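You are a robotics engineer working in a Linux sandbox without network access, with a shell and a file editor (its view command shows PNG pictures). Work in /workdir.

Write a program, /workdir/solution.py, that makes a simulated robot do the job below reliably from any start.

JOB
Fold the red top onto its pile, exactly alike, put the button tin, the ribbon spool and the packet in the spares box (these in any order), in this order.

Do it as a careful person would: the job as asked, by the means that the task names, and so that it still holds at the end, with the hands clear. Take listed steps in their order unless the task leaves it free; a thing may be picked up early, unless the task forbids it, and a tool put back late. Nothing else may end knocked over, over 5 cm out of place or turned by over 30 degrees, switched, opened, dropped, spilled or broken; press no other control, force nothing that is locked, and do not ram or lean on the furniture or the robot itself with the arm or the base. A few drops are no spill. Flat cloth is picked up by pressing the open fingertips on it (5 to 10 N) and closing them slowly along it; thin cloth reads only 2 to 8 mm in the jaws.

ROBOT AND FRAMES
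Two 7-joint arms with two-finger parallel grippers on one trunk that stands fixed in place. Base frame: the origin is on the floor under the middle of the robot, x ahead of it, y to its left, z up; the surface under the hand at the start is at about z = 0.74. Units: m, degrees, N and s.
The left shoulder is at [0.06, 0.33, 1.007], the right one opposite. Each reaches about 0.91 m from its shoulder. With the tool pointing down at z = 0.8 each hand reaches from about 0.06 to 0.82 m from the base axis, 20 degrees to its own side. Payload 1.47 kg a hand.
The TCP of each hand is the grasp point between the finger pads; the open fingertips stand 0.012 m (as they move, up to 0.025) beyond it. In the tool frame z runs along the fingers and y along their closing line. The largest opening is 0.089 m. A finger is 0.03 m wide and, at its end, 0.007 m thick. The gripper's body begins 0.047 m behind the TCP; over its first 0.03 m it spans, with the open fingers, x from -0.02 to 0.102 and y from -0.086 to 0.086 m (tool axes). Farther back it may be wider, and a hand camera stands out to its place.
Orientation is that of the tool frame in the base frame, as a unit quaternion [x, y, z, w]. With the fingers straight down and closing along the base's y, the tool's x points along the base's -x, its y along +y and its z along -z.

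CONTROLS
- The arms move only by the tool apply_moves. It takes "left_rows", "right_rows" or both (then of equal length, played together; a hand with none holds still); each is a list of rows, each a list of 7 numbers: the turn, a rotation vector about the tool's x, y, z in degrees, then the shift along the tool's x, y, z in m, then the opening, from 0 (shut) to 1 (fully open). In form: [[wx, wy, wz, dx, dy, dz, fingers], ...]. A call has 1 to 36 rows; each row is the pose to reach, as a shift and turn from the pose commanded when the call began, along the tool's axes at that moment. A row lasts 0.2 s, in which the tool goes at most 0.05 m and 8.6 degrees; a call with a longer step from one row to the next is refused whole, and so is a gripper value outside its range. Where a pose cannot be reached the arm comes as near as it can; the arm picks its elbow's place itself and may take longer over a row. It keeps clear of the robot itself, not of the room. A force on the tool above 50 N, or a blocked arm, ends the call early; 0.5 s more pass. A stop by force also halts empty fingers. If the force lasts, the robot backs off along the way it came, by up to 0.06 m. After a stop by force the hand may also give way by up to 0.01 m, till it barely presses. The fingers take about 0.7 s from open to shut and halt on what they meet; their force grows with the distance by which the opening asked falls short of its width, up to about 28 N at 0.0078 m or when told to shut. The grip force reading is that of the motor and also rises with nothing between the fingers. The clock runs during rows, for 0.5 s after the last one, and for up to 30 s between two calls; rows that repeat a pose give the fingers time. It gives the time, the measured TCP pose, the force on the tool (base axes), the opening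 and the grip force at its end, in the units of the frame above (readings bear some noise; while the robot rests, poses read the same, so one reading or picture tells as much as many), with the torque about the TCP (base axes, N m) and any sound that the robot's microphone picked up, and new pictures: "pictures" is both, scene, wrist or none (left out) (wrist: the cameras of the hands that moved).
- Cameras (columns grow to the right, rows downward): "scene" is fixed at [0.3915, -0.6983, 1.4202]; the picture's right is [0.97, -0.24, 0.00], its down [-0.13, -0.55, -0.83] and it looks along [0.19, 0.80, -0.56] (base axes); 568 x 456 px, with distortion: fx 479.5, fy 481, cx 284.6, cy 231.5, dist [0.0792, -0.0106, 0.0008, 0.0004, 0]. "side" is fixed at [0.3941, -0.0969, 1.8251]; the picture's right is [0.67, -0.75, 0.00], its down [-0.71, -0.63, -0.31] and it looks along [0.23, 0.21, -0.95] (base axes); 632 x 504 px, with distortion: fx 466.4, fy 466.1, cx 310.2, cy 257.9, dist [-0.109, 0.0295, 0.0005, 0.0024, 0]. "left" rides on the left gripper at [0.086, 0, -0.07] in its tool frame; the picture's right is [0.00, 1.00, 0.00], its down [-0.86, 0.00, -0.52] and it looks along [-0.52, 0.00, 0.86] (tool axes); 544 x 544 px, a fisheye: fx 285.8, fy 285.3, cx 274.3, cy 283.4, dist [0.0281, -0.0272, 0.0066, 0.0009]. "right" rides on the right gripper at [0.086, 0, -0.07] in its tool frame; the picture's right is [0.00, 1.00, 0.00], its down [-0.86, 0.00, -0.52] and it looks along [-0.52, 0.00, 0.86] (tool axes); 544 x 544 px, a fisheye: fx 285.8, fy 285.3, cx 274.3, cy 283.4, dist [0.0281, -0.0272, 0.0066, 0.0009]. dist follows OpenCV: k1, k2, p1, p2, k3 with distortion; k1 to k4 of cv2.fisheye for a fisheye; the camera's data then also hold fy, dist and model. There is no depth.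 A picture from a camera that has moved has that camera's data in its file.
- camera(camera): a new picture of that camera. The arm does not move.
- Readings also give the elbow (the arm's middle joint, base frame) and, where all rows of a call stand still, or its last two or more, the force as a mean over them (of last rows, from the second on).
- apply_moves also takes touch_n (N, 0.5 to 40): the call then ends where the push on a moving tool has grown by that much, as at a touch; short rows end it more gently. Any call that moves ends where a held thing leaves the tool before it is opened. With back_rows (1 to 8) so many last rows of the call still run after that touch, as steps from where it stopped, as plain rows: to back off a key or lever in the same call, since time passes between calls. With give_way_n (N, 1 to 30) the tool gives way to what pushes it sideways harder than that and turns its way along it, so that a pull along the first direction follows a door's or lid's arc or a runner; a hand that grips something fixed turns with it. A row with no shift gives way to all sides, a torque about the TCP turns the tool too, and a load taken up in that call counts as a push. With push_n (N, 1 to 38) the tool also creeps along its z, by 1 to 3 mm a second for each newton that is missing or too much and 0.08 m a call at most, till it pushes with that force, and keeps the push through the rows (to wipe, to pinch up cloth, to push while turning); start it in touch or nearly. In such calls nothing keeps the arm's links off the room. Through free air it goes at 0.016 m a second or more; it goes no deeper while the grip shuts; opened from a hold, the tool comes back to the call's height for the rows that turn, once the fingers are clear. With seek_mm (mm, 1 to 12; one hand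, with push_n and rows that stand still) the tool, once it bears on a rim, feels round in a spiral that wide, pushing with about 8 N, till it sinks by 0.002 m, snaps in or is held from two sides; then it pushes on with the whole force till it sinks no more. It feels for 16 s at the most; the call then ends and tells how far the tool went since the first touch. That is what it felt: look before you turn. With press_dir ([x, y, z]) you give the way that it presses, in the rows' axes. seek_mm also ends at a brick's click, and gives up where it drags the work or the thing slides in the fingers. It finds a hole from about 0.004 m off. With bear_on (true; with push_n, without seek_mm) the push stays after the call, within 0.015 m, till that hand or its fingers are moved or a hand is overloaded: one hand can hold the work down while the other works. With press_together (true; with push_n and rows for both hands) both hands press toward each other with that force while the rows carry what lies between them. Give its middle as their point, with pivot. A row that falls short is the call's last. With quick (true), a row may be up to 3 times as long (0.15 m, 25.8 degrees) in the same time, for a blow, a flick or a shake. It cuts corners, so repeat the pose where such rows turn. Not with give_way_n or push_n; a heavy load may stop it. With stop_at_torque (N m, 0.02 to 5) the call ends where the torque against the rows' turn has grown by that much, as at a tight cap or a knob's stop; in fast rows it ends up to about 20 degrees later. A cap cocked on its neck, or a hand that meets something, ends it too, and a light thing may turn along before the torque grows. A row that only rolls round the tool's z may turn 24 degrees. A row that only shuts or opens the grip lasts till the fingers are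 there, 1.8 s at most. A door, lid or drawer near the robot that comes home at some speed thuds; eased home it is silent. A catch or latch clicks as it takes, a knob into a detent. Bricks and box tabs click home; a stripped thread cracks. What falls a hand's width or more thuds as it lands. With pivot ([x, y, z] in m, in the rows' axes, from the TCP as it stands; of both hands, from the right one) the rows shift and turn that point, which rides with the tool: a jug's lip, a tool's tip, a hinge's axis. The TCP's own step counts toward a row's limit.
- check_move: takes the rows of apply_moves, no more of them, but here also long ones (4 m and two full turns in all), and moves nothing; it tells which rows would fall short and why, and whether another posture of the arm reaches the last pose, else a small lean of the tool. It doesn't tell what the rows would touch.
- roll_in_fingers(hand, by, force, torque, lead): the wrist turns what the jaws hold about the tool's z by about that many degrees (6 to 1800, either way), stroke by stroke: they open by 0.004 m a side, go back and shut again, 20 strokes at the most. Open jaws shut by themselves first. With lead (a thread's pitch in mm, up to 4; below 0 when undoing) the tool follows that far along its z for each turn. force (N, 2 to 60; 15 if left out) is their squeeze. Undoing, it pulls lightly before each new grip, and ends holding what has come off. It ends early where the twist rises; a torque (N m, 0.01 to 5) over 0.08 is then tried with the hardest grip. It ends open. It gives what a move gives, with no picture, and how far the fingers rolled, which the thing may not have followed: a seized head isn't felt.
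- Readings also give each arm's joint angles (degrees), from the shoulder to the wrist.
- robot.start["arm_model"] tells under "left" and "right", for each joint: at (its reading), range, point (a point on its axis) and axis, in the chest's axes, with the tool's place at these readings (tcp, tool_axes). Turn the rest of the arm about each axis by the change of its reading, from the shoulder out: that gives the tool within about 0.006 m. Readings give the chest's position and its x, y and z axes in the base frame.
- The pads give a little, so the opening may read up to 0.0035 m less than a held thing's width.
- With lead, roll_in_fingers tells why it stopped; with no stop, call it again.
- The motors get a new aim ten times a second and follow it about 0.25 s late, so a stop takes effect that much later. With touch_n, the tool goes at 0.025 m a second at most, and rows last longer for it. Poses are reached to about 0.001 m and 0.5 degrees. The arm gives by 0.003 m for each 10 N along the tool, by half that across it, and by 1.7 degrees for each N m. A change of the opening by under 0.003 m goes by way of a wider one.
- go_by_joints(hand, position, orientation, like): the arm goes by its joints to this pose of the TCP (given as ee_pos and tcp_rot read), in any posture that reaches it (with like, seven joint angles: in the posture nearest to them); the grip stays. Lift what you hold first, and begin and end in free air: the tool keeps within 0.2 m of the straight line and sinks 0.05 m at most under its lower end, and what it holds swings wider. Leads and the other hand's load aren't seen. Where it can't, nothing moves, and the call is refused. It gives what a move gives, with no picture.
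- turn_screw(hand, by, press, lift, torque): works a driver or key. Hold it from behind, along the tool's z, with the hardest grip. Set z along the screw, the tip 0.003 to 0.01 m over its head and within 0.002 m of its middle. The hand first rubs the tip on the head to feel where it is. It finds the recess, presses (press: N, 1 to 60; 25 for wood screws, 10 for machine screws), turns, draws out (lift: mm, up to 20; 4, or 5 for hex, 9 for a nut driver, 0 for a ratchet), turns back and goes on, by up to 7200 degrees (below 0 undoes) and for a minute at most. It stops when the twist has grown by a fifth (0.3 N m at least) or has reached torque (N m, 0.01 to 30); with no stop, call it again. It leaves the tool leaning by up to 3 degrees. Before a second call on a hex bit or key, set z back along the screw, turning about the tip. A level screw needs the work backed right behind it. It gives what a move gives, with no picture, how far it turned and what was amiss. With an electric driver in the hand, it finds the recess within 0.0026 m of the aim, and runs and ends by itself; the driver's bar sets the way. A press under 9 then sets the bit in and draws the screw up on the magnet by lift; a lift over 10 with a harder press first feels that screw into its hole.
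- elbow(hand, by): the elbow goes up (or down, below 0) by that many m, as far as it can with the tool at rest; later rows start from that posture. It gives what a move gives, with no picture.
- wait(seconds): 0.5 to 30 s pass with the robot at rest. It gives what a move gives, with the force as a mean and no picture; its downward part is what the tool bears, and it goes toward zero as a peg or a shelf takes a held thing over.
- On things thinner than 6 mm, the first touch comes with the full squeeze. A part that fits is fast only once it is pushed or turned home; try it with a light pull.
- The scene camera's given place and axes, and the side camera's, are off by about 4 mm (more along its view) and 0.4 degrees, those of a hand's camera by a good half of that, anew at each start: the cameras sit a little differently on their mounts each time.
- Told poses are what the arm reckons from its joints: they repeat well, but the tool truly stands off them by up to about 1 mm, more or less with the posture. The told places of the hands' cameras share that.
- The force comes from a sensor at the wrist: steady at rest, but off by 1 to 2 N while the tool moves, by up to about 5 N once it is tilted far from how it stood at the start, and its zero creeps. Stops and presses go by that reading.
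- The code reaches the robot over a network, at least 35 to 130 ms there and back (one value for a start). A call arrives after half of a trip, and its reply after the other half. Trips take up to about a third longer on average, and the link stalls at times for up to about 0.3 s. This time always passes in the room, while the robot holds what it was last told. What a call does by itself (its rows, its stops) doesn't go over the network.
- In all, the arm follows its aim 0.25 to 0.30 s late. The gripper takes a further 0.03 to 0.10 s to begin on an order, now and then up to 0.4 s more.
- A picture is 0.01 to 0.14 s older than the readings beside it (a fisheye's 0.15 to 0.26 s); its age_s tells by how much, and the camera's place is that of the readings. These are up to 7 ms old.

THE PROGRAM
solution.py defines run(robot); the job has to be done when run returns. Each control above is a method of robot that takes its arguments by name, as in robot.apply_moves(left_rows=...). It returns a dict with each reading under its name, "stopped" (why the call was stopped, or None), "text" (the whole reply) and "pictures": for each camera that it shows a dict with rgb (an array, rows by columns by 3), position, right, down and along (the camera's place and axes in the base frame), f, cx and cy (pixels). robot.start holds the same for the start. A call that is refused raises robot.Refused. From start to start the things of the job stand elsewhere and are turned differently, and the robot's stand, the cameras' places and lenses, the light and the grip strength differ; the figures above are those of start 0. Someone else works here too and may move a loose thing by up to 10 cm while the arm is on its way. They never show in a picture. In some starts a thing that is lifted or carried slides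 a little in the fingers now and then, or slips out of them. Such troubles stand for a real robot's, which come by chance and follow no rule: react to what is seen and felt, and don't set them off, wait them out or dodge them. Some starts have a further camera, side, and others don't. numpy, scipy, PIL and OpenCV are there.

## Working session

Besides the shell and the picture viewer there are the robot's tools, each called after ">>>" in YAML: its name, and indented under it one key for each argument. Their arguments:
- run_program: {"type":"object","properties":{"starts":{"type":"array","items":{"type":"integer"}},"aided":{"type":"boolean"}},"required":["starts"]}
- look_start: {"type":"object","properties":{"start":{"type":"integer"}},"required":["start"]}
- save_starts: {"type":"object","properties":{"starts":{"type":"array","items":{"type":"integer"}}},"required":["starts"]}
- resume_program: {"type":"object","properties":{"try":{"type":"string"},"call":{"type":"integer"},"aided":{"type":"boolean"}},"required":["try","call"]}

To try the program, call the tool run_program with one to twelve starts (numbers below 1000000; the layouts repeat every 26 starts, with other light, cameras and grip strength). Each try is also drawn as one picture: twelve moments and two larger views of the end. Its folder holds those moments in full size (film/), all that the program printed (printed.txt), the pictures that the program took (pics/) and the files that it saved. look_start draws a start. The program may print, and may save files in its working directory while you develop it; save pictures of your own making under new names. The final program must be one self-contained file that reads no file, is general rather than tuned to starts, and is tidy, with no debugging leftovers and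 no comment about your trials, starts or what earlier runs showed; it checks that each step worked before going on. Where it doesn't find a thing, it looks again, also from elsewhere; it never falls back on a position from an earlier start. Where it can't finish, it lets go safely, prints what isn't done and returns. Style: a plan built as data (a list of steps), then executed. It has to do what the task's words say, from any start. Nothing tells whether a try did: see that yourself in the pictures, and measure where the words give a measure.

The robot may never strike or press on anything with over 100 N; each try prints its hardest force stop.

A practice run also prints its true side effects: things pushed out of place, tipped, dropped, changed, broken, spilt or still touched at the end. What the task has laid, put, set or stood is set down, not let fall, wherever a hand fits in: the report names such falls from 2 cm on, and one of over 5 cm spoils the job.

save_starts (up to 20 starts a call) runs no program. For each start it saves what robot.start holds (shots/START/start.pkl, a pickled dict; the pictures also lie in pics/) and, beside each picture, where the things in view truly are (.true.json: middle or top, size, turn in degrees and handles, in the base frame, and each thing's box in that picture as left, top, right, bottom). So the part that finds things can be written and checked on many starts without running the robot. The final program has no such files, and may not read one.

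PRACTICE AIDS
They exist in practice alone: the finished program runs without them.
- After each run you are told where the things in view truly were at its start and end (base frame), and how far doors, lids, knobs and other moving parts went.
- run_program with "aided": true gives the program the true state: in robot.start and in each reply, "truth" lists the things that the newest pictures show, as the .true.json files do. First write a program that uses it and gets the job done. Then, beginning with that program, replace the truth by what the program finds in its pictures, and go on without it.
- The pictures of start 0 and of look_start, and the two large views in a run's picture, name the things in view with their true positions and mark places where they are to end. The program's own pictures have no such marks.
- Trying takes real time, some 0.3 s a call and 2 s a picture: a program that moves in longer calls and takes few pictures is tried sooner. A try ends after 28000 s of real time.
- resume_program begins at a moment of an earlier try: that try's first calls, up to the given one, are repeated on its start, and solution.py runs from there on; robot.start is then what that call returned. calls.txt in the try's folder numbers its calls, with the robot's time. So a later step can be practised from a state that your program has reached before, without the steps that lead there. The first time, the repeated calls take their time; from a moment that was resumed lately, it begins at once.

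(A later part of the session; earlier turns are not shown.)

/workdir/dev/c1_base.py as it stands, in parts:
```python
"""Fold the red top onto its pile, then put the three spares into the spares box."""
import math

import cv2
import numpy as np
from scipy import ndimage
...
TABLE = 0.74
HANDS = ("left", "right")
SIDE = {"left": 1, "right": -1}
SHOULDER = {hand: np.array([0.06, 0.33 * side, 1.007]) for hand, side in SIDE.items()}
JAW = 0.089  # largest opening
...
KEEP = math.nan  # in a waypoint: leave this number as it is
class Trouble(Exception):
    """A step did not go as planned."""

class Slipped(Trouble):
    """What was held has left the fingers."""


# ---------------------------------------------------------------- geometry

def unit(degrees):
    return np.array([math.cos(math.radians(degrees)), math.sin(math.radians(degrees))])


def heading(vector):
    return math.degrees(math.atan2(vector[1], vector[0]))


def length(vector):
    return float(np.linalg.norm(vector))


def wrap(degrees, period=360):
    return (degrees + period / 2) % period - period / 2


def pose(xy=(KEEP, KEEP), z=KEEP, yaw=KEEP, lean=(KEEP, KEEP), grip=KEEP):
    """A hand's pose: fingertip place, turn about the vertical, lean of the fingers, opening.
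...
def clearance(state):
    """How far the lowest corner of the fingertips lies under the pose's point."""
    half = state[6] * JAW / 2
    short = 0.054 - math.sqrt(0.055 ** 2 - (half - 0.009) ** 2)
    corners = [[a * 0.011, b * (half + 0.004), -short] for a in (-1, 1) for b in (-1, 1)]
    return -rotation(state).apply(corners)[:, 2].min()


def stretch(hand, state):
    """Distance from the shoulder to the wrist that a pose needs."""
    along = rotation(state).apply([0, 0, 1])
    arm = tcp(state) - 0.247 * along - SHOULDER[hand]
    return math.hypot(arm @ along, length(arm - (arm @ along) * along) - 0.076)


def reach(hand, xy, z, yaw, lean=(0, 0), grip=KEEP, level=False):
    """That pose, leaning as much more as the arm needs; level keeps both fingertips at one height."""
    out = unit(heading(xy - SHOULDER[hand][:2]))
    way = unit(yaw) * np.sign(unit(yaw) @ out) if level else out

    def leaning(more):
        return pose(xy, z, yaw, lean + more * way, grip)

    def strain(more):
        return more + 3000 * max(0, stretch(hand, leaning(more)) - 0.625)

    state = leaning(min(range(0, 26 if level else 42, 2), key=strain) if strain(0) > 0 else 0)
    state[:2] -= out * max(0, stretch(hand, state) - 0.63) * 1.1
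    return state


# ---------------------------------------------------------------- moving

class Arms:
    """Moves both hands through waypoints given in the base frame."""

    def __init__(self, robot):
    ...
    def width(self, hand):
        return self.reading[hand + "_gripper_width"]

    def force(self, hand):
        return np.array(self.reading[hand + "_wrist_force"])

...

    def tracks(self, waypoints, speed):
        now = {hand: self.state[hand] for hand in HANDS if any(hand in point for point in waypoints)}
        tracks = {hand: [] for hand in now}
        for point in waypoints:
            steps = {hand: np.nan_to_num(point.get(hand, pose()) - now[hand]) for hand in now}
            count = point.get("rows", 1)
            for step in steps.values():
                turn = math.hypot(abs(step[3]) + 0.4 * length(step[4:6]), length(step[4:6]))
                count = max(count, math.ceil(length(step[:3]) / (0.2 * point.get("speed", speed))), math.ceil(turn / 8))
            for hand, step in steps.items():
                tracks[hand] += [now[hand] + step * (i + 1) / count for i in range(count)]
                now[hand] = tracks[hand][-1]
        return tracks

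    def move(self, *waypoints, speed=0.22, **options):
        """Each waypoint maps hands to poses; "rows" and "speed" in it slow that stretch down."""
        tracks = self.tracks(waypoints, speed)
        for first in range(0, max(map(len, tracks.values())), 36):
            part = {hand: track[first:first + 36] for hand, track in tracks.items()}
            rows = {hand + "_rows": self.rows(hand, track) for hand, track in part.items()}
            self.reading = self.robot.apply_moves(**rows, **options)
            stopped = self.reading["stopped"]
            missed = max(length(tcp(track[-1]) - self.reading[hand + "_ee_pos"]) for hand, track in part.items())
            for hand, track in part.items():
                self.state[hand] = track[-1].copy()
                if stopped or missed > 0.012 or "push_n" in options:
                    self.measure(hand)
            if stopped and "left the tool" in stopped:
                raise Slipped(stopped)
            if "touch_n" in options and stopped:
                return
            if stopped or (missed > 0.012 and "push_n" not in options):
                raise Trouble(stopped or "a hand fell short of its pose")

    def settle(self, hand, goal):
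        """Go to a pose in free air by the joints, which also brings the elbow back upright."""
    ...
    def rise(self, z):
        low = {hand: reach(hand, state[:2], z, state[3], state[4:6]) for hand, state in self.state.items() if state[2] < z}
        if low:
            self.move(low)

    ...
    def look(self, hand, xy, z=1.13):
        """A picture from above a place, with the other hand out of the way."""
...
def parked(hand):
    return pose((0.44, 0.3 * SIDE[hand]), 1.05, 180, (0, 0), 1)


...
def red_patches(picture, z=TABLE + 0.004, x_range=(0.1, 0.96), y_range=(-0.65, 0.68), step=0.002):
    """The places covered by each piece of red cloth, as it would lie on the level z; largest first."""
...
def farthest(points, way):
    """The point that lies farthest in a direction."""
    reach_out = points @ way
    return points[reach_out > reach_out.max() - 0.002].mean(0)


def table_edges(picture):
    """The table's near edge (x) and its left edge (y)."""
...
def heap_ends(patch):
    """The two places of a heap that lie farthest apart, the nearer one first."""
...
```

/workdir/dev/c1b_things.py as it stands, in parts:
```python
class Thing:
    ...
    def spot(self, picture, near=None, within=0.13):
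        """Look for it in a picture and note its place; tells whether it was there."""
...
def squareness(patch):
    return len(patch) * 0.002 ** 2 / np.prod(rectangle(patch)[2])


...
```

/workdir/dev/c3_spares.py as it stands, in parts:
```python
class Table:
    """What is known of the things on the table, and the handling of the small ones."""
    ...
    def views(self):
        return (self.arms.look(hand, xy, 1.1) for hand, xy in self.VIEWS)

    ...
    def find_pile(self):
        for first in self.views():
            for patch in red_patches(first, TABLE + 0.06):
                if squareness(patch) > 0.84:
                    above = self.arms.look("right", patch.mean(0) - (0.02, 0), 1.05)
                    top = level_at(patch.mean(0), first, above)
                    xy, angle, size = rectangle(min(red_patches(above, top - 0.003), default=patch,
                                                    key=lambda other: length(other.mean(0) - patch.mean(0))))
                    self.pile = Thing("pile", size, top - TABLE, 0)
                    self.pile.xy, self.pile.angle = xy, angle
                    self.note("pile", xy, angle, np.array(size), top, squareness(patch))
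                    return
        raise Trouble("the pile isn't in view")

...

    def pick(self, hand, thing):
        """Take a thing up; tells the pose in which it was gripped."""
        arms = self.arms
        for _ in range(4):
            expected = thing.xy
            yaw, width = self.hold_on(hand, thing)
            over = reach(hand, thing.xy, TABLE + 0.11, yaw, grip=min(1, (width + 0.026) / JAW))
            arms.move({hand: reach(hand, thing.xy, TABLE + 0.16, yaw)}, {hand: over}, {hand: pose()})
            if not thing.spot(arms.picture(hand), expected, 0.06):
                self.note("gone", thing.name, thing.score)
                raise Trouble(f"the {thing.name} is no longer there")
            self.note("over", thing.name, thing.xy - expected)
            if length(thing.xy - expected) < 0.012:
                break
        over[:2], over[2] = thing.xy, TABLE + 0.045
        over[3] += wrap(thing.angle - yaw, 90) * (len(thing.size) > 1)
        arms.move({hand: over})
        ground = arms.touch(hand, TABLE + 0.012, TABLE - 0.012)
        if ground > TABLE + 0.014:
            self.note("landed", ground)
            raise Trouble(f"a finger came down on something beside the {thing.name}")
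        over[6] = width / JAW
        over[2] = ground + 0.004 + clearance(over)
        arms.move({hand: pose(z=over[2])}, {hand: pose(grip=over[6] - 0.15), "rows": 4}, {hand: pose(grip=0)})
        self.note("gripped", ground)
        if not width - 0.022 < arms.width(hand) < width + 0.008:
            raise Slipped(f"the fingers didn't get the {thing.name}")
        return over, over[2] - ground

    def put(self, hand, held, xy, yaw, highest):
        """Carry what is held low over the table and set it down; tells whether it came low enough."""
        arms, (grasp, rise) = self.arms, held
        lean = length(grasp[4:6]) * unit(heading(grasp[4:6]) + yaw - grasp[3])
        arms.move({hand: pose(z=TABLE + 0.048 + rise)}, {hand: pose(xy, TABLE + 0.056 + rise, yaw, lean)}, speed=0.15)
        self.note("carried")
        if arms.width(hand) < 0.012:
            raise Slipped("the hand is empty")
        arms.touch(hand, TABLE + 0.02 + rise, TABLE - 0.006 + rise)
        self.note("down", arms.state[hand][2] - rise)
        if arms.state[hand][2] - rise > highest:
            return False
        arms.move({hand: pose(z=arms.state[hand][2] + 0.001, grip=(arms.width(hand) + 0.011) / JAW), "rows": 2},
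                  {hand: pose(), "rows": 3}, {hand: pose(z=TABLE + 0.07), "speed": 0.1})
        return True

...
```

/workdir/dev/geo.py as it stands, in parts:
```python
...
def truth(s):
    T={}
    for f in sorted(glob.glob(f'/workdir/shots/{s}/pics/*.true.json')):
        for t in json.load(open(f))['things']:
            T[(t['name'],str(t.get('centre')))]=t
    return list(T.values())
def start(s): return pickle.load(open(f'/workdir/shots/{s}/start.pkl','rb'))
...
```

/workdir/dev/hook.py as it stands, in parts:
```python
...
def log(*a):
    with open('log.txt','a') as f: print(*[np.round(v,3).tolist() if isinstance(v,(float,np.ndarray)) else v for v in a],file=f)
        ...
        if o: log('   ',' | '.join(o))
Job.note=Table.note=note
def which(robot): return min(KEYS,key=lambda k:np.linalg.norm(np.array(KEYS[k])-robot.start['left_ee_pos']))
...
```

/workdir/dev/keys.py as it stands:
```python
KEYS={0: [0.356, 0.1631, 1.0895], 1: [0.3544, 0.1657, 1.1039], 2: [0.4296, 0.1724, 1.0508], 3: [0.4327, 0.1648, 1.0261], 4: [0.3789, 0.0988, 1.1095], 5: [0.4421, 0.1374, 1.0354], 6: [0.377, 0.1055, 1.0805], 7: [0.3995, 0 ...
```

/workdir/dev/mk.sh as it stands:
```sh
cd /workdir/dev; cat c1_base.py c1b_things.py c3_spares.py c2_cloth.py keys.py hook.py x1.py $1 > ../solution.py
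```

View /workdir/dev/a.png

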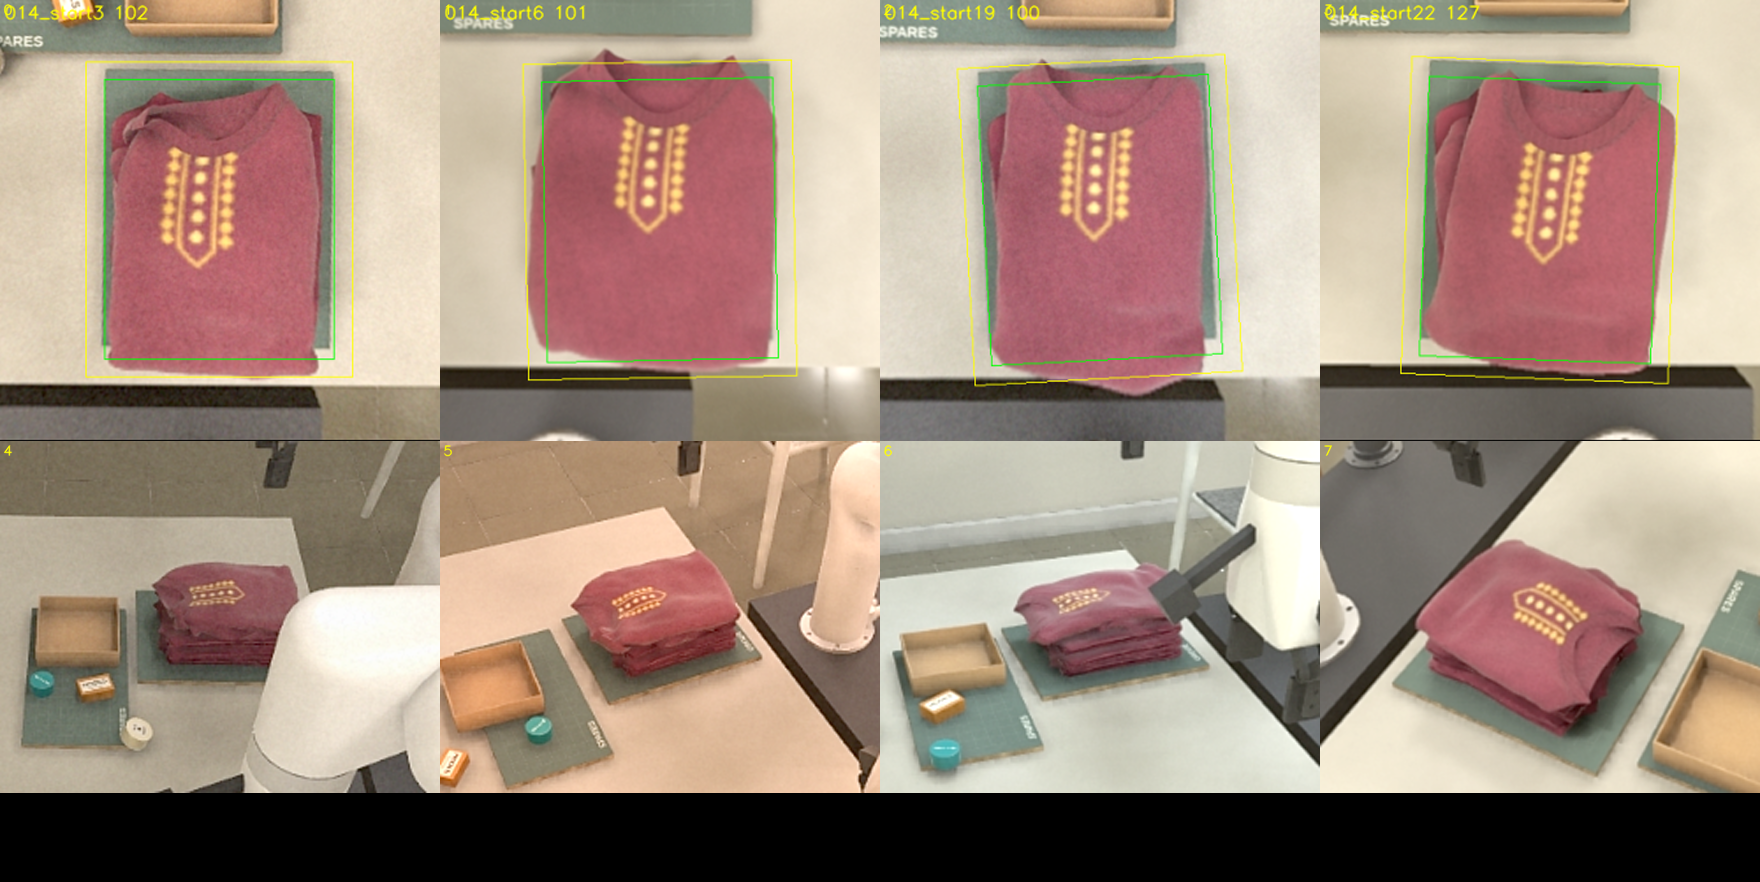

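```bash
cd /workdir; ls shots | tr '\n' ' '; cat dev/piles.py; cat dev/fake.py
```

```text
0 1 10 11 12 13 14 15 16 17 18 19 2 20 21 22 23 24 25 3 4 5 6 7 8 9 PILES={0: [0.36, -0.321, -90.0], 1: [0.348, -0.272, -91.0], 2: [0.353, -0.352, -92.0], 3: [0.368, -0.356, -90.0], 4: [0.365, -0.411, -88.0], 5: [0.351, -0.345, -91.0], 6: [0.356, -0.426, -89.0], 7: [0.356, -0.349, -95.0], 8: [0.36, -0.203, -89.0], 9: [0.348, -0.36, -87.0], 10: [0.357, -0.333, -95.0], 11: [0.468, -0.305, -89.0], 12: [0.354, -0.428, -91.0], 13: [0.349, -0.29, -87.0], 14: [0.36, -0.397, -85.0], 15: [0.407, -0.38, -96.0], 16: [0.357, -0.248, -94.0], 17: [0.356, -0.35, -96.0], 18: [0.354, -0.312, -89.0], 19: [0.366, -0.332, -87.0], 20: [0.361, -0.304, -90.0], 21: [0.347, -0.366, -89.0], 22: [0.353, -0.245, -92.0], 23: [0.347, -0.351, -90.0], 25: [0.35, -0.323, -86.0]}
"""dry run: kinematics-free fake robot replaying stored pictures, to catch python errors"""
import sys,numpy as np,geo,copy,os
from scipy.spatial.transform import Rotation as R
class Fake:
    class Refused(Exception): pass
    def __init__(s,st,pics):
        s.start=geo.start(st); s.r={k:v for k,v in s.start.items() if k not in('pictures','truth')}; s.r.update(stopped=None,text=''); s.pics=pics[1:]; s.right=pics[0]; s.thick=0.003; s.yaw={}
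    def fix(s,h):
        sg=1 if h=='left' else -1; p=np.array(s.r[h+'_ee_pos']); x=R.from_quat(s.r[h+'_tcp_rot']).apply([1,0,0])
        j=sg*((np.degrees(np.arctan2(x[1],x[0])-np.arctan2(p[1]-0.33*sg,p[0]-0.06))+180)%360-180)
        if abs(j)>165: print('wrist limit',h,round(j),s.r['time'])
        s.r[h+'_joint angles']=[0]*6+[j]
    def go_by_joints(s,hand,position,orientation,like=None):
        s.r[hand+'_ee_pos']=position; s.r[hand+'_tcp_rot']=orientation; s.fix(hand); s.r['time']+=3; return dict(s.r)
    def apply_moves(s,left_rows=None,right_rows=None,**k):
        if 'touch_n' in k: s.thick=0.038
        if 'push_n' in k: s.thick=0.003
        for h,rows in(('left',left_rows),('right',right_rows)):
            if not rows: continue
            a=np.vstack([np.zeros(7),rows]); assert not np.isnan(a).any()
            assert np.linalg.norm(np.diff(a[:,3:6],axis=0),axis=1).max()<=0.05*(3 if k.get("quick") else 1)
            Q=R.from_rotvec(a[:,:3],degrees=True); assert np.degrees((Q[:-1].inv()*Q[1:]).magnitude()).max()<=8.6
            r=R.from_quat(s.r[h+'_tcp_rot']); s.r[h+'_ee_pos']=(s.r[h+'_ee_pos']+r.apply(a[-1,3:6])).tolist(); s.r[h+'_tcp_rot']=(r*Q[-1]).as_quat().tolist()
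            s.r[h+'_gripper_width']=max(s.thick,a[-1,6]*0.089); s.fix(h); n=len(rows)
        s.r['time']+=0.2*n+0.6; return dict(s.r)
    def camera(s,camera):
        f=s.pics.pop(0) if camera=='left' and len(s.pics)>1 else s.pics[0]
        if camera=='right': f=s.right
        return {'pictures':{camera:geo.load(f)}}
if __name__=='__main__':
    G={}; exec(open('../solution.py').read(),G)
    if os.path.exists('log.txt'): os.remove('log.txt')
    G['run'](Fake(int(sys.argv[1]),sys.argv[2:])); print(open('log.txt').read())
```

>>> save_starts:
  starts: [37,41,29,63]

```text
shots/37: start.pkl, pics/000_scene.true.json, pics/000_right.true.json, pics/000_left.true.json, pics/000_side.true.json
shots/41: start.pkl, pics/000_scene.true.json, pics/000_right.true.json, pics/000_left.true.json, pics/000_side.true.json
shots/29: start.pkl, pics/000_scene.true.json, pics/000_right.true.json, pics/000_left.true.json, pics/000_side.true.json
shots/63: start.pkl, pics/000_scene.true.json, pics/000_right.true.json, pics/000_left.true.json, pics/000_side.true.json
```

```bash
cd /workdir/dev; python - <<'E'
from geo import *
for s in (11,37,63,15,41,3,29):
    st=start(s); T=truth(s); r=[t for t in T if t['name']=='red top'][0]
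    print(s,st['left_ee_pos'],st['chest position'],r['own_corners'][2:],[ (t['name'],t['centre']) for t in T if t['name']=='packet'])
for s in range(26):
    r=[t for t in truth(s) if t['name']=='red top'][0]; f,n=np.array(r['own_corners'])[2:,:2]
    print(s,n,f,round(np.degrees(np.arctan2(*(f-n)[::-1]))),round(np.linalg.norm(f-(0.06,-0.33)),3),round(np.degrees(np.arctan2(f[1]+.33,f[0]-.06))))
E
```

```text
11 [0.4129, 0.209, 1.09] [-0.0, -0.0, 1.007] [[0.594, 0.201, 0.741], [0.407, 0.117, 0.741]] [('packet', [0.625, -0.097, 0.757])]
37 [0.4775, 0.2592, 1.0152] [-0.0001, -0.0001, 1.007] [[0.594, 0.201, 0.741], [0.407, 0.117, 0.741]] [('packet', [0.625, -0.097, 0.757])]
63 [0.5651, 0.333, 1.0027] [0.0001, 0.0002, 1.007] [[0.594, 0.201, 0.741], [0.407, 0.117, 0.741]] [('packet', [0.625, -0.097, 0.757])]
15 [0.3737, 0.1153, 1.1052] [-0.0, -0.0, 1.007] [[0.518, 0.012, 0.741], [0.353, -0.107, 0.741]] [('packet', [0.612, -0.211, 0.759])]
41 [0.4444, 0.1292, 1.0133] [0.0, -0.0002, 1.007] [[0.518, 0.012, 0.741], [0.353, -0.107, 0.741]] [('packet', [0.612, -0.211, 0.759])]
3 [0.4327, 0.1648, 1.0261] [0.0001, -0.0001, 1.0071] [[0.5, 0.103, 0.741], [0.327, -0.005, 0.741]] [('packet', [0.58, -0.212, 0.759])]
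29 [0.4292, 0.1745, 1.0354] [0.0001, -0.0001, 1.0071] [[0.5, 0.103, 0.741], [0.327, -0.005, 0.741]] [('packet', [0.58, -0.212, 0.759])]
0 [0.277 0.07 ] [0.478 0.106] 10 0.604 46
1 [0.315 0.148] [0.512 0.201] 15 0.697 50
2 [0.311 0.128] [0.506 0.186] 17 0.682 49
3 [ 0.327 -0.005] [0.5   0.103] 32 0.617 45
4 [ 0.403 -0.06 ] [0.578 0.044] 31 0.639 36
5 [0.33  0.013] [0.495 0.134] 36 0.636 47
6 [0.342 0.   ] [0.529 0.08 ] 23 0.623 41
7 [0.337 0.052] [0.526 0.128] 22 0.653 45
8 [0.338 0.113] [0.501 0.235] 37 0.717 52
9 [ 0.4   -0.019] [0.561 0.107] 38 0.665 41
10 [ 0.326 -0.012] [0.483 0.119] 40 0.617 47
11 [0.407 0.117] [0.594 0.201] 24 0.753 45
12 [ 0.317 -0.101] [ 0.498 -0.007] 27 0.544 36
13 [0.404 0.126] [0.595 0.199] 21 0.752 45
14 [0.335 0.053] [0.522 0.135] 24 0.655 45
15 [ 0.353 -0.107] [0.518 0.012] 36 0.572 37
16 [0.294 0.064] [0.483 0.138] 21 0.631 48
17 [ 0.343 -0.065] [0.508 0.054] 36 0.59 41
18 [0.395 0.05 ] [0.572 0.15 ] 29 0.702 43
19 [0.307 0.126] [0.508 0.163] 10 0.666 48
20 [0.372 0.116] [0.553 0.21 ] 27 0.731 48
21 [0.325 0.131] [0.528 0.152] 6 0.672 46
22 [0.299 0.204] [0.494 0.265] 17 0.736 54
23 [0.336 0.033] [0.529 0.099] 19 0.636 42
24 [0.284 0.223] [0.487 0.244] 6 0.715 53
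25 [0.316 0.053] [0.509 0.12 ] 19 0.636 45
```

```bash
cd /workdir/dev; mkdir -p old; cp c1_base.py c1b_things.py c2_cloth.py c3_spares.py x1.py hook.py old/; mv e?.py e1?.py old/
python - <<'E'
s=open('c1_base.py').read()
a=s.index('def reach('); b=s.index('# ---------------------------------------------------------------- moving')
s=s[:a]+'''def reach(hand, xy, z, yaw, lean=(0, 0), grip=KEEP, level=False):
    """That pose, leaning as much more as the arm needs.

    With level, both fingertips stay at one height, and the hand turns if that is not enough.
    """
    out = unit(heading(xy - SHOULDER[hand][:2]))

    def leaning(more, swing):
        way = unit(yaw + swing) * np.sign(unit(yaw + swing) @ out) if level else out
        return pose(xy, z, yaw + swing, turned(lean, swing) + more * way, grip)

    def strain(option):
        return option[0] + abs(option[1]) + 3000 * max(0, stretch(hand, leaning(*option)) - 0.625)

    options = product(range(0, 18, 2), range(-40, 41, 10)) if level else product(range(0, 42, 2), [0])
    state = leaning(*min(options, key=strain)) if strain((0, 0)) > 0 else leaning(0, 0)
    state[:2] -= out * max(0, stretch(hand, state) - 0.63) * 1.1
    return state


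'''+s[b:]
s=s.replace('import math\n','import math\nfrom collections import namedtuple\nfrom itertools import product\n')
s=s.replace('''def wrap(''','''def turned(vector, degrees):
    return length(vector) * unit(heading(vector) + degrees)


def wrap(''')
s=s.replace('''class Slipped(Trouble):
    """What was held has left the fingers."""
''','''class Slipped(Trouble):
    """What was held has left the fingers."""


class Crumpled(Trouble):
    """The top has to be spread out anew."""
''')
open('c1_base.py','w').write(s)
s=open('c3_spares.py').read()
s=s.replace('squareness(patch) > 0.84','squareness(patch) > 0.79')
s=s.replace('''        lean = length(grasp[4:6]) * unit(heading(grasp[4:6]) + yaw - grasp[3])''','''        lean = turned(grasp[4:6], yaw - grasp[3])''')
s=s.replace('''    def pick(self''','''    def close_look(self, hand, thing, over):
        """Find a thing from just above it, or from beside that if glare hides it."""
        for aside in (0, 0.06, -0.06):
            place = over[:2] + aside * unit(over[3] + 90)
            self.arms.move({hand: reach(hand, place, over[2] + abs(aside) / 2, over[3], over[4:6], over[6])}, {hand: pose()})
            if thing.spot(self.arms.picture(hand), thing.xy, 0.06):
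                self.arms.move({hand: over})
                return
            self.note("gone", thing.name, thing.score)
        raise Trouble(f"the {thing.name} is no longer there")

    def pick(self''')
s=s.replace('''            arms.move({hand: reach(hand, thing.xy, TABLE + 0.16, yaw)}, {hand: over}, {hand: pose()})
            if not thing.spot(arms.picture(hand), expected, 0.06):
                self.note("gone", thing.name, thing.score)
                raise Trouble(f"the {thing.name} is no longer there")
''','''            arms.move({hand: reach(hand, thing.xy, TABLE + 0.16, yaw)})
            self.close_look(hand, thing, over)
''')
open('c3_spares.py','w').write(s)
E
cat > c2_cloth.py <<'E'


# ---------------------------------------------------------------- the red top

V = {}
Nip = namedtuple("Nip", "anchor outward yaw lean")  # where the inner finger stays, and the way to the outer one
UPRIGHT = np.zeros(2)


class Flat:
    """A top that lies flat: u runs from its neck to its hem, v to the left of its middle line."""

    def __init__(self, patch, span=0.16, half=None):
        """The middle line is fitted over span from the hem; with half, it lies that far inside the left edge."""
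        far = np.percentile(patch[:, 0], 97)
        if far - patch[:, 0].min() < span + 0.01:
            raise Crumpled("the red top doesn't lie stretched out")
        cuts = np.arange(far - span, far - 0.04, 0.01)
        right, left = np.transpose([np.percentile(patch[abs(patch[:, 0] - x) < 0.002, 1], [0, 100]) for x in cuts])
        slope, middle = np.polyfit(cuts, left - half if half else (left + right) / 2, 1)
        self.patch, self.half = patch, half or float(np.median(left - right)) / 2
        self.angle = math.degrees(math.atan(slope))
        self.u, self.v = unit(self.angle), unit(self.angle + 90)
        u, v = (patch - (0, middle)) @ self.u, (patch - (0, middle)) @ self.v
        neck, hem = np.percentile(u[abs(v) < 0.08], [0, 100])
        self.origin, self.length = (0, middle) + neck * self.u, hem - neck
        self.points = np.c_[u - neck, v]

    def at(self, u, v):
        return self.origin + u * self.u + v * self.v

    def edge(self, side, start, end):
        """How far the cloth reaches out to one side, over a stretch of its length."""
        u, v = self.points.T
        return np.max(side * v[(u > start) & (u < end)], initial=0)


class Top:
    """The steps that take the red top from a heap to its pile."""

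    def __init__(self, arms, table):
        self.arms, self.table = arms, table
        self.heap = self.neck = self.flat = None

    def note(self, *a):
        pass

    def survey(self):
        """Choose the place for folding and find the pile and the heap."""
        for hand in reversed(HANDS):
            self.arms.settle(hand, parked(hand))
        picture = self.arms.look("left", (0.45, 0.25))
        near, left = table_edges(picture)
        self.neck = np.array([max(0.245, near - 0.01), min(left - 0.29, 0.225)])
        self.table.find_pile()
        self.heap = self.cloth(picture).mean(0)

    def needs(self, xy, margin):
        """Whether places lie where the top is going to be handled."""
        return ((xy[..., 1] > self.neck[1] - 0.255 - margin) | (np.linalg.norm(xy - self.heap, axis=-1) < 0.17 + margin)
                | (np.linalg.norm(xy - (0.41, self.neck[1] - 0.24), axis=-1) < 0.11 + margin))

    def cloth(self, picture, height=0.004):
        """The places that the top covers, by this picture or else by others."""
        for picture in chain([picture], self.table.views()):
            for patch in red_patches(picture, TABLE + height):
                if length(patch.mean(0) - self.table.pile.xy) > 0.15:
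                    return patch
        raise Trouble("the red top isn't in view")

    def see(self, ahead=0.29, height=0.004):
        patch = self.cloth(self.arms.look("left", self.neck + (ahead, 0)), height)
        self.note("look")
        return patch

    def nip(self, nips, opening=0.5, height=0.004, least=0.002):
        """Press the open fingertips on the cloth and draw the outer one up to the inner one."""
        arms, gap = self.arms, opening * JAW / 2
        down = {hand: reach(hand, nip.anchor + nip.outward * gap, TABLE + height, nip.yaw, nip.lean, opening, True)
                for hand, nip in nips.items()}

        def over(rise):
            return {hand: state + pose((0, 0), clearance(state) + rise, 0, UPRIGHT, 0) for hand, state in down.items()}

        above = {hand: reach(hand, state[:2], TABLE + 0.14, state[3], state[4:6], opening) for hand, state in down.items()}
        shut = {hand: pose(down[hand][:2] - gap * turned(nip.outward, down[hand][3] - nip.yaw), grip=0) for hand, nip in nips.items()}
        arms.move(above, over(0.016), {**over(0), "rows": 2})
        arms.move({"rows": 3, **{hand: pose() for hand in nips}}, {"rows": 5, **shut}, push_n=6)
        self.note("shut")
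        if min(map(arms.width, nips)) < least:
            raise Trouble("the fingers caught too little cloth")

    def release(self, ways, sweep, opening=0.35):
        """Open with the inner finger still, stroke the pinched edge out flat, and rise."""
        start, gap = {hand: self.arms.state[hand] for hand in ways}, opening * JAW / 2

        def away(distance, rise):
            return {hand: reach(hand, state[:2] + ways[hand] * distance, state[2] + rise, state[3], state[4:6], opening)
                    for hand, state in start.items()}

        self.note("release")
        self.arms.move(away(0, 0), {**away(gap + sweep, 0.004), "rows": 3}, away(gap + sweep, 0.1))

    def spread(self):
        """Hang the top between the hands by its sleeve ends and draw it down onto the table."""
        arms = self.arms
        near, far = heap_ends(self.cloth(arms.look("left", self.heap - (0.06, 0))))
        line, centre, hang = heading(far - near), (near + far) / 2, np.array([0.56, self.neck[1]])
        nips = {"left": Nip(near + turned((0.032, 0.013), line), unit(line + 225), line + 135, 20 * unit(line - 45)),
                "right": Nip(far + turned((-0.032, 0.01), line), unit(line + 8), line + 98, 20 * unit(line + 98))}
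        yaws = {"left": 60, "right": 220}

        def both(middle, z, half, share=1.0):
            return {hand: reach(hand, middle + SIDE[hand] * half * unit(90 + (90 + line) * (1 - share)), TABLE + z,
                                (1 - share) * nip.yaw + share * yaws[hand], (1 - share) * nip.lean)
                    for hand, nip in nips.items()}

        def pull():
            return (arms.force("right") - arms.force("left"))[1]

        arms.move({hand: reach(hand, nip.anchor + 0.03 * nip.outward + (0, 0.1 * SIDE[hand]), 0.95, nip.yaw, nip.lean, 0.5)
                   for hand, nip in nips.items()})
        self.nip(nips)
        arms.move(both(centre, 0.12, 0.11, 0.05), both(centre, 0.26, 0.15, 0.3), both((centre + hang) / 2, 0.38, 0.19, 0.75),
                  both(hang, 0.4, 0.214))
        slack = min(pull(), 2)
        for half in np.arange(0.224, 0.27, 0.007):
            arms.move(both(hang, 0.4, half))
            if pull() > slack + 2.5:
                break
        self.note("taut", half, pull())
        way = [(0.17, 0.385), (0.17, 0.35), (0.07, 0.275), (-0.04, 0.16), (-0.135, 0.05), (-0.16, 0.008)]
        arms.move(*[both(hang + (ahead, 0), z, half - 0.004) for ahead, z in way], speed=0.2)
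        self.release({hand: unit(90 * side) for hand, side in SIDE.items()}, 0.005)
        top = Flat(self.see(), 0.12)
        self.note("flat", top.origin, top.angle, top.length, top.half)
        if not 0.135 < top.half < 0.175 or abs(top.angle) > 15:
            raise Crumpled("the red top didn't open out")

    def open_yoke(self):
        """The shoulders lie turned over on the back: sweep the hem over them to throw them open."""
        top = Flat(self.see(), 0.12)
        nips = {hand: Nip(farthest(top.patch, unit(top.angle + 40 * side)) - 0.016 * top.u - 0.028 * side * top.v,
                          side * top.v, 180 + top.angle, UPRIGHT) for hand, side in SIDE.items()}
        hem = np.mean([nip.anchor[0] for nip in nips.values()])
        end = max(0.02, self.neck[0] + 0.405 - hem)

        def both(u, z):
            return {hand: reach(hand, nip.anchor + u * top.u, TABLE + z, nip.yaw, np.clip(V['leank'] * (u + V['lean0']), -V['leanmax'], 0) * top.u)
                    for hand, nip in nips.items()}

        self.nip(nips)
        self.arms.move(*[both(u, z) for u, z in V["peel"]], speed=0.745, quick=True)
        self.note("peeled", "scene")
        self.arms.move(both(-0.42, 0.24), both(-0.29, 0.28), both(end - 0.175, 0.175), both(end, 0.006), speed=0.2)
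        self.release({hand: side * top.v for hand, side in SIDE.items()}, 0.005)
        top = self.flat = Flat(self.see())
        self.note("flat", top.origin, top.angle, top.length, top.half)
        if top.length < 0.38:
            raise Crumpled("the shoulders didn't open out")

    def fold_in(self, side, anchor, target, rise, sweep, over=0):
        top = self.flat
        outward, yaw = side * top.v, 180 + top.angle
        self.nip({"left": Nip(anchor, outward, yaw, UPRIGHT)})
        way = [(0.4, 1), (0.56, 1)] + ([(1 + over, 0.35)] if over else []) + [(1, 0)]
        self.arms.move(*[{"left": reach("left", anchor + (target - anchor) * share, TABLE + 0.013 + height * rise, yaw, 30 * min(1, share) * outward)}
                         for share, height in way], speed=V['fspeed'], quick=V['fspeed'] > 0.24)
        self.release({"left": -outward}, sweep)

    def fold_side(self, side):
        """Lay one sleeve across the back; the side of the body follows it."""
        top = self.flat
        points = top.points[top.points[:, 0] < 0.26] * (1, side)
        u, v = points[abs(points[:, 1] - points[:, 1].max() + 0.033) < 0.003].mean(0)
        self.fold_in(side, top.at(u, side * v), top.at(u + V['down'], side * (2 * V['edge'] - v)), V['arc'] * (v - V['edge']), V['sweep'], V['over'])
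        patch = self.see(height=0.008)
        top = self.flat = Flat(patch, half=top.half) if side < 0 else Flat(patch, 0.34)
        self.note("side", top.origin, top.angle, np.array([[top.edge(s, u - 0.01, u + 0.01) for u in (0.06, 0.13, 0.2, 0.3, 0.4)] for s in (-1, 1)]))

    def fold_seam(self, side):
        top = self.flat
        u = top.length - 0.05
        v = top.edge(side, u - 0.01, u + 0.01)
        if v > V['seam']:
            self.fold_in(side, top.at(u, side * (v - 0.03)), top.at(u, side * 0.07), 0.03, 0.015)
        if side > 0 and V['seam'] < 0.2:
            self.flat = Flat(self.see(height=0.008), 0.34)

    def abreast(self, middle, z, angle, apart, grip=KEEP):
        """Both hands side by side, leaning toward each other, their fingers closing along the heading."""
        return {hand: reach(hand, middle + apart * side * unit(angle + 90), z, 180 + 90 * side + angle,
                            -12 * side * unit(angle + 90), grip) for hand, side in SIDE.items()}

    def nip_end(self, middle, angle, apart, opening, height, least):
        across = unit(angle + 90)
        above = self.abreast(middle, 0.95, angle, apart + 0.05, opening)
        self.arms.move({"left": above["left"]})
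        self.arms.settle("right", above["right"])
        self.nip({hand: Nip(middle + apart * side * across, unit(angle), 180 + 90 * side + angle, -12 * side * across)
                  for hand, side in SIDE.items()}, opening, height, least)

    def halve(self):
        """Lay the hem over onto the shoulders."""
        top, bite, fold = self.flat, 0.03, V['fold']
        right, left = (top.edge(side, top.length - 0.04, top.length - 0.03) for side in (-1, 1))
        middle, apart = (left - right) / 2, max(0.052, (left + right) / 2 - 0.022)
        hem = np.median([top.points[abs(top.points[:, 1] - middle - v) < 0.003, 0].max() for v in (-0.04, 0, 0.04)])
        flap = hem - bite - fold
        self.nip_end(top.at(hem - bite, middle), top.angle, apart, 0.5, 0.005, 0.002)
        way = [(0.2 * flap, 0.75 * flap), (0.012 - 0.15 * flap, 0.8 * flap), (0.012 - 0.85 * flap, 0.035), (0.012 - flap, 0.014)]
        self.arms.move(*[self.abreast(top.at(fold + u, 0), TABLE + 0.012 + z, top.angle, min(apart, V['gather'])) for u, z in way], speed=0.15)
        self.release({hand: -top.u for hand in HANDS}, 0.02)

    def stack(self):
        """Hang the packet by its fold and draw it down onto the pile, which turns its front up."""
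        arms, pile, top = self.arms, self.table.pile, self.flat
        patch = self.see(0.2, 0.014)
        u, v = (patch - top.origin) @ top.u, (patch - top.origin) @ top.v
        fold = np.median([u[abs(v - cut) < 0.003].max() for cut in (-0.05, 0, 0.05)])
        right, left = np.percentile(v[abs(u - fold + 0.025) < 0.004], [0, 100])
        middle, apart, size = (left + right) / 2, max(0.052, (left - right) / 2 - 0.022), fold - u.min()
        self.note("packet", fold, size, middle, left - right)
        self.nip_end(top.at(fold - 0.034, middle), top.angle, apart, 0.55, 0.007, 0.004)
        drop = V['fold'] + 0.003
        arms.move(*[self.abreast(top.at(fold - back, middle), z, top.angle, apart)
                    for back, z in ((0.07, TABLE + 0.06), (0.145, TABLE + 0.85 * drop), (0.145, pile.level + drop + 0.04))], speed=0.18)
        self.note("hang", "scene")
        ahead = unit(pile.angle)
        arms.move(self.abreast(pile.xy + 0.15 * ahead, pile.level + drop + 0.035, pile.angle, apart), speed=0.2)
        way = [(0.15, drop - 0.012), (0.085, drop - 0.03), (0.008, drop - 0.095), (-0.056, 0.04), (-0.073, 0.018)]
        arms.move(*[self.abreast(pile.xy + x * ahead, pile.level + z, pile.angle, apart) for x, z in way], speed=0.12)
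        self.release({hand: -ahead for hand in HANDS}, 0.012)
        arms.move({"left": pose((0.42, 0.05), 1.02, 220, UPRIGHT), "right": reach("right", pile.xy - (0, 0.05), 1.0, 130)})
        arms.look("right", pile.xy - (0.02, 0), 1.05)
        self.note("end", "scene")
E
sed -i 's/from itertools import product/from itertools import chain, product/' c1_base.py
sed -i 's/^Job.note=/Top.note=/' hook.py
python - <<'E'
s=open('/workdir/dev/c1_base.py').read()
s=s.replace("def tracks(self, waypoints, speed):","def tracks(self, waypoints, speed, spin):").replace("math.ceil(turn / 8))","math.ceil(turn / spin))").replace("self.tracks(waypoints, speed)",'self.tracks(waypoints, speed, 24 if options.get("quick") else 8)')
open('/workdir/dev/c1_base.py','w').write(s)
E
echo 'cd /workdir/dev; python mkkeys.py; cat c1_base.py c1b_things.py c3_spares.py c2_cloth.py keys.py hook.py $1 > ../solution.py' > mk.sh
cat > mkkeys.py <<'E'
import geo,os
open('keys.py','w').write('KEYS='+str({int(s):list(geo.start(s)['left_ee_pos']) for s in os.listdir('../shots')})+'\n')
E
cat > e13.py <<'E'

P0=[(-0.06,0.05),(-0.29,0.08),(-0.46,0.16)]
P1=[(-0.045,0.045),(-0.188,0.07),(-0.333,0.085),(-0.47,0.135)]
P2=[(-0.05,0.035),(-0.195,0.045),(-0.34,0.05),(-0.48,0.09)]
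V.update(peel=P1,leank=60,lean0=0.1,leanmax=25,edge=0.088,down=-0.03,arc=0.72,sweep=0.012,over=0,seam=0.3,fold=0.2,gather=0.064,fspeed=0.22)
VAR={29:dict(down=-0.02),45:dict(down=-0.035,peel=P2),31:dict(edge=0.093,down=-0.04,peel=P2),32:dict(down=-0.02,over=0.16),36:dict(down=0,over=0.2,peel=P2),28:dict(down=-0.015,seam=0.1,peel=P0),
 30:dict(down=-0.05,peel=P0),38:dict(arc=0.45),40:dict(arc=0.95,peel=P2),50:dict(fspeed=0.5),37:{},39:dict(sweep=0.0,edge=0.085)}
def attempt(f,*a):
    for i in range(4):
        try: return f(*a)
        except Trouble as e:
            log('TROUBLE',e); A=f.__self__.arms
            A.move({h:pose(grip=min(1,A.width(h)/JAW+0.15)) for h in HANDS},{'left':pose(),'rows':2}); A.rise(0.9)
def main(robot):
    s=which(robot); V.update(VAR[s]); log(s,VAR[s])
    A=Arms(robot); T=Table(A); J=Top(A,T)
    J.survey(); attempt(T.clear,J.needs)
    try:
        J.spread(); J.open_yoke(); J.fold_side(-1); J.fold_side(1); J.fold_seam(-1); J.fold_seam(1); J.halve(); J.stack()
    except Exception:
        log(traceback.format_exc()[-500:]); A.move({h:pose(grip=0.5) for h in HANDS}); A.rise(1.0)
    for t in T.spares: attempt(T.put_away,t.name)
E
sh mk.sh e13.py; R=../runs/014_start3/pics; python fake.py 29 $R/007_right.png $R/005_left.png $R/017_left.png $R/033_left.png $R/033_left.png $R/046_left.png $R/046_left.png $R/060_left.png $R/086_left.png | cut -c1-200 | head -50
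```

```text
29 {'down': -0.02}
[pile] 11/0 [0.324, -0.379] 0.0 [0.272, 0.222] 0.742 0.831
[find] 14/2
[shut] 22/2 l:[0.331,0.008,0.747] y166 l[19,-5] Fz0 w3.0 j0 r:[0.485,0.096,0.747] y129 l[-13,16] Fz0 w3.0 j0
[taut] 33/2 l:[0.56,0.491,1.14] y60 l[0,0] Fz0 w3.0 j0 r:[0.56,-0.041,1.14] y220 l[5,3] Fz0 w3.0 j0 0.266 0.0
[release] 37/2 l:[0.4,0.487,0.748] y60 l[0,0] Fz0 w3.0 j0 r:[0.4,-0.037,0.748] y220 l[0,0] Fz0 w3.0 j0
[look] 44/2
[flat] 44/2 [0.374, 0.233] -3.406 0.309 0.157
[look] 45/2
[shut] 51/2 l:[0.661,0.341,0.743] y177 l[0,0] Fz0 w3.0 j0 r:[0.649,0.089,0.744] y177 l[4,0] Fz0 w3.0 j0
Traceback (most recent call last):
  File "<string>", line 834, in main
  File "<string>", line 697, in open_yoke
  File "<string>", line 161, in move
  File "<string>", line 789, in call
  File "/workdir/dev/fake.py", line 22, in apply_moves
    Q=R.from_rotvec(a[:,:3],degrees=True); assert np.degrees((Q[:-1].inv()*Q[1:]).magnitude()).max()<=8.6
                                                  ^^^^^^^^^^^^^^^^^^^^^^^^^^^^^^^^^^^^^^^^^^^^^^^^^^^^^^^
AssertionError

[box] 57/5
[over] 60/5 r:[0.51,-0.114,0.85] y206 l[0,0] Fz0 w70.0 j0 ribbon spool [-0.001, -0.001]
[gripped] 68/5 r:[0.509,-0.115,0.737] y206 l[0,0] Fz0 w38.0 j0 0.734
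[carried] 70/5 r:[0.643,-0.313,0.799] y180 l[0,0] Fz0 w38.0 j0
[down] 75/5 r:[0.643,-0.313,0.737] y180 l[0,0] Fz0 w38.0 j0 0.734
[box] 81/8
TROUBLE the ribbon spool isn't in the box
[box] 83/11
[over] 87/11 r:[0.51,-0.114,0.85] y206 l[0,0] Fz0 w70.0 j0 ribbon spool [-0.001, -0.001]
[gripped] 94/11 r:[0.509,-0.115,0.737] y206 l[0,0] Fz0 w38.0 j0 0.734
[carried] 97/11 r:[0.643,-0.313,0.799] y180 l[0,0] Fz0 w38.0 j0
[down] 102/11 r:[0.643,-0.313,0.737] y180 l[0,0] Fz0 w38.0 j0 0.734
[box] 107/14
TROUBLE the ribbon spool isn't in the box
[box] 109/16
[over] 113/16 r:[0.51,-0.114,0.85] y206 l[0,0] Fz0 w70.0 j0 ribbon spool [-0.001, -0.001]
[gripped] 120/16 r:[0.509,-0.115,0.737] y206 l[0,0] Fz0 w38.0 j0 0.734
[carried] 123/16 r:[0.643,-0.313,0.799] y180 l[0,0] Fz0 w38.0 j0
[down] 128/16 r:[0.643,-0.313,0.737] y180 l[0,0] Fz0 w38.0 j0 0.734
[box] 133/19
TROUBLE the ribbon spool isn't in the box
[box] 135/22
[over] 139/22 r:[0.51,-0.114,0.85] y206 l[0,0] Fz0 w70.0 j0 ribbon spool [-0.001, -0.001]
[gripped] 146/22 r:[0.509,-0.115,0.737] y206 l[0,0] Fz0 w38.0 j0 0.734
[carried] 149/22 r:[0.643,-0.313,0.799] y180 l[0,0] Fz0 w38.0 j0
[down] 154/22 r:[0.643,-0.313,0.737] y180 l[0,0] Fz0 w38.0 j0 0.734
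[box] 159/25
TROUBLE the ribbon spool isn't in the box
[box] 161/28
[over] 165/28 r:[0.666,-0.219,0.85] y230 l[0,0] Fz0 w66.0 j0 button tin [-0.0, -0.0]
```

>>> save_starts:
  starts: [45,31,32,36,28,30,38,40,50,39,26,27,33,34,35,42,43,44,46,47]

```text
shots/45: start.pkl, pics/000_scene.true.json, pics/000_right.true.json, pics/000_left.true.json, pics/000_side.true.json
shots/31: start.pkl, pics/000_scene.true.json, pics/000_right.true.json, pics/000_left.true.json, pics/000_side.true.json
shots/32: start.pkl, pics/000_scene.true.json, pics/000_right.true.json, pics/000_left.true.json, pics/000_side.true.json
shots/36: start.pkl, pics/000_scene.true.json, pics/000_right.true.json, pics/000_left.true.json, pics/000_side.true.json
shots/28: start.pkl, pics/000_scene.true.json, pics/000_right.true.json, pics/000_left.true.json, pics/000_side.true.json
shots/30: start.pkl, pics/000_scene.true.json, pics/000_right.true.json, pics/000_left.true.json, pics/000_side.true.json
shots/38: start.pkl, pics/000_scene.true.json, pics/000_right.true.json, pics/000_left.true.json, pics/000_side.true.json
shots/40: start.pkl, pics/000_scene.true.json, pics/000_right.true.json, pics/000_left.true.json, pics/000_side.true.json
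shots/50: start.pkl, pics/000_scene.true.json, pics/000_right.true.json, pics/000_left.true.json, pics/000_side.true.json
shots/39: start.pkl, pics/000_scene.true.json, pics/000_right.true.json, pics/000_left.true.json, pics/000_side.true.json
shots/26: start.pkl, pics/000_scene.true.json, pics/000_right.true.json, pics/000_left.true.json, pics/000_side.true.json
shots/27: start.pkl, pics/000_scene.true.json, pics/000_right.true.json, pics/000_left.true.json, pics/000_side.true.json
shots/33: start.pkl, pics/000_scene.true.json, pics/000_right.true.json, pics/000_left.true.json, pics/000_side.true.json
shots/34: start.pkl, pics/000_scene.true.json, pics/000_right.true.json, pics/000_left.true.json, pics/000_side.true.json
shots/35: start.pkl, pics/000_scene.true.json, pics/000_right.true.json, pics/000_left.true.json, pics/000_side.true.json
shots/42: start.pkl, pics/000_scene.true.json, pics/000_right.true.json, pics/000_left.true.json, pics/000_side.true.json
shots/43: start.pkl, pics/000_scene.true.json, pics/000_right.true.json, pics/000_left.true.json, pics/000_side.true.json
shots/44: start.pkl, pics/000_scene.true.json, pics/000_right.true.json, pics/000_left.true.json, pics/000_side.true.json
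shots/46: start.pkl, pics/000_scene.true.json, pics/000_right.true.json, pics/000_left.true.json, pics/000_side.true.json
shots/47: start.pkl, pics/000_scene.true.json, pics/000_right.true.json, pics/000_left.true.json, pics/000_side.true.json
```

```bash
cd /workdir/dev; sed -i 's/max()<=8.6/max()<=8.6*(3 if k.get("quick") else 1)/' fake.py; sh mk.sh e13.py; R=../runs/014_start3/pics; for s in 28 36; do python fake.py $s $R/007_right.png $R/005_left.png $R/017_left.png $R/033_left.png $R/033_left.png $R/046_left.png $R/046_left.png $R/060_left.png $R/060_left.png $R/086_left.png | cut -c1-200 | sed -n '10,/\[end\]/p' | tail -12; done
```

```text
[carried] 399/82 r:[0.61,-0.363,0.8] y180 l[0,0] Fz0 w38.0 j0
[down] 404/82 r:[0.61,-0.363,0.738] y180 l[0,0] Fz0 w38.0 j0 0.734
[box] 409/86
TROUBLE the packet isn't in the box
[box] 411/90
[over] 415/91 r:[0.579,-0.211,0.85] y192 l[0,0] Fz0 w61.0 j0 packet [-0.0, 0.0]
[gripped] 422/91 r:[0.578,-0.211,0.736] y198 l[0,0] Fz0 w38.0 j0 0.731
[carried] 424/91 r:[0.61,-0.363,0.8] y180 l[0,0] Fz0 w38.0 j0
[down] 429/91 r:[0.61,-0.363,0.738] y180 l[0,0] Fz0 w38.0 j0 0.734
[box] 434/94
TROUBLE the packet isn't in the box

[carried] 400/81 r:[0.61,-0.363,0.8] y180 l[0,0] Fz0 w38.0 j0
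[down] 405/81 r:[0.61,-0.363,0.738] y180 l[0,0] Fz0 w38.0 j0 0.734
[box] 410/85
TROUBLE the packet isn't in the box
[box] 412/89
[over] 415/90 r:[0.579,-0.211,0.85] y192 l[0,0] Fz0 w61.0 j0 packet [-0.0, 0.0]
[gripped] 423/90 r:[0.578,-0.211,0.736] y198 l[0,0] Fz0 w38.0 j0 0.731
[carried] 425/90 r:[0.61,-0.363,0.8] y180 l[0,0] Fz0 w38.0 j0
[down] 430/90 r:[0.61,-0.363,0.738] y180 l[0,0] Fz0 w38.0 j0 0.734
[box] 435/93
TROUBLE the packet isn't in the box
```

```bash
cd /workdir/dev; sed -n '10,/\[box\]/p' log.txt | cut -c1-200
```

```text
[shut] 51/3 l:[0.661,0.341,0.743] y177 l[0,0] Fz0 w3.0 j0 r:[0.649,0.089,0.744] y177 l[4,0] Fz0 w3.0 j0
[peeled] 52/3 l:[0.182,0.37,0.83] y177 l[-23,1] Fz0 w3.0 j0 r:[0.17,0.118,0.83] y177 l[-23,1] Fz0 w3.0 j0 scene
[release] 57/3 l:[0.681,0.34,0.746] y177 l[0,0] Fz0 w3.0 j0 r:[0.669,0.088,0.746] y177 l[8,6] Fz0 w3.0 j0
[look] 63/3
[flat] 63/3 [0.304, 0.244] -5.274 0.414 0.156
[shut] 69/3 l:[0.388,0.039,0.743] y175 l[0,0] Fz0 w3.0 j0
[release] 71/3 l:[0.408,0.256,0.753] y175 l[-3,-30] Fz0 w3.0 j0
[look] 77/3
[side] 77/3 [0.307, 0.247] -6.186 [[0.187, 0.217, 0.155, 0.153, 0.144], [0.228, 0.215, 0.157, 0.156, 0.155]]
[shut] 82/3 l:[0.427,0.439,0.743] y174 l[0,0] Fz0 w3.0 j0
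[release] 85/3 l:[0.402,0.208,0.753] y174 l[3,30] Fz0 w3.0 j0
[look] 90/3
[side] 90/3 [0.287, 0.212] -1.32 [[0.071, 0.077, 0.083, 0.087, 0.097], [0.074, 0.077, 0.08, 0.091, 0.093]]
[shut] 100/3 l:[0.673,0.274,0.747] y269 l[0,-12] Fz0 w3.0 j0 r:[0.67,0.134,0.75] y79 l[5,27] Fz0 w3.0 j0
[release] 104/3 l:[0.316,0.275,0.766] y269 l[0,-12] Fz0 w3.0 j0 r:[0.313,0.147,0.766] y89 l[0,12] Fz0 w3.0 j0
[look] 111/3
[packet] 111/3 0.414 0.41 -0.0 0.186
[shut] 121/3 l:[0.669,0.274,0.748] y269 l[0,-12] Fz0 w3.0 j0 r:[0.666,0.136,0.751] y79 l[5,27] Fz0 w3.0 j0
Traceback (most recent call last):
  File "<string>", line 834, in main
  File "<string>", line 768, in stack
  File "<string>", line 744, in nip_end
  File "<string>", line 635, in nip
Trouble: the fingers caught too little cloth

[box] 127/7
```

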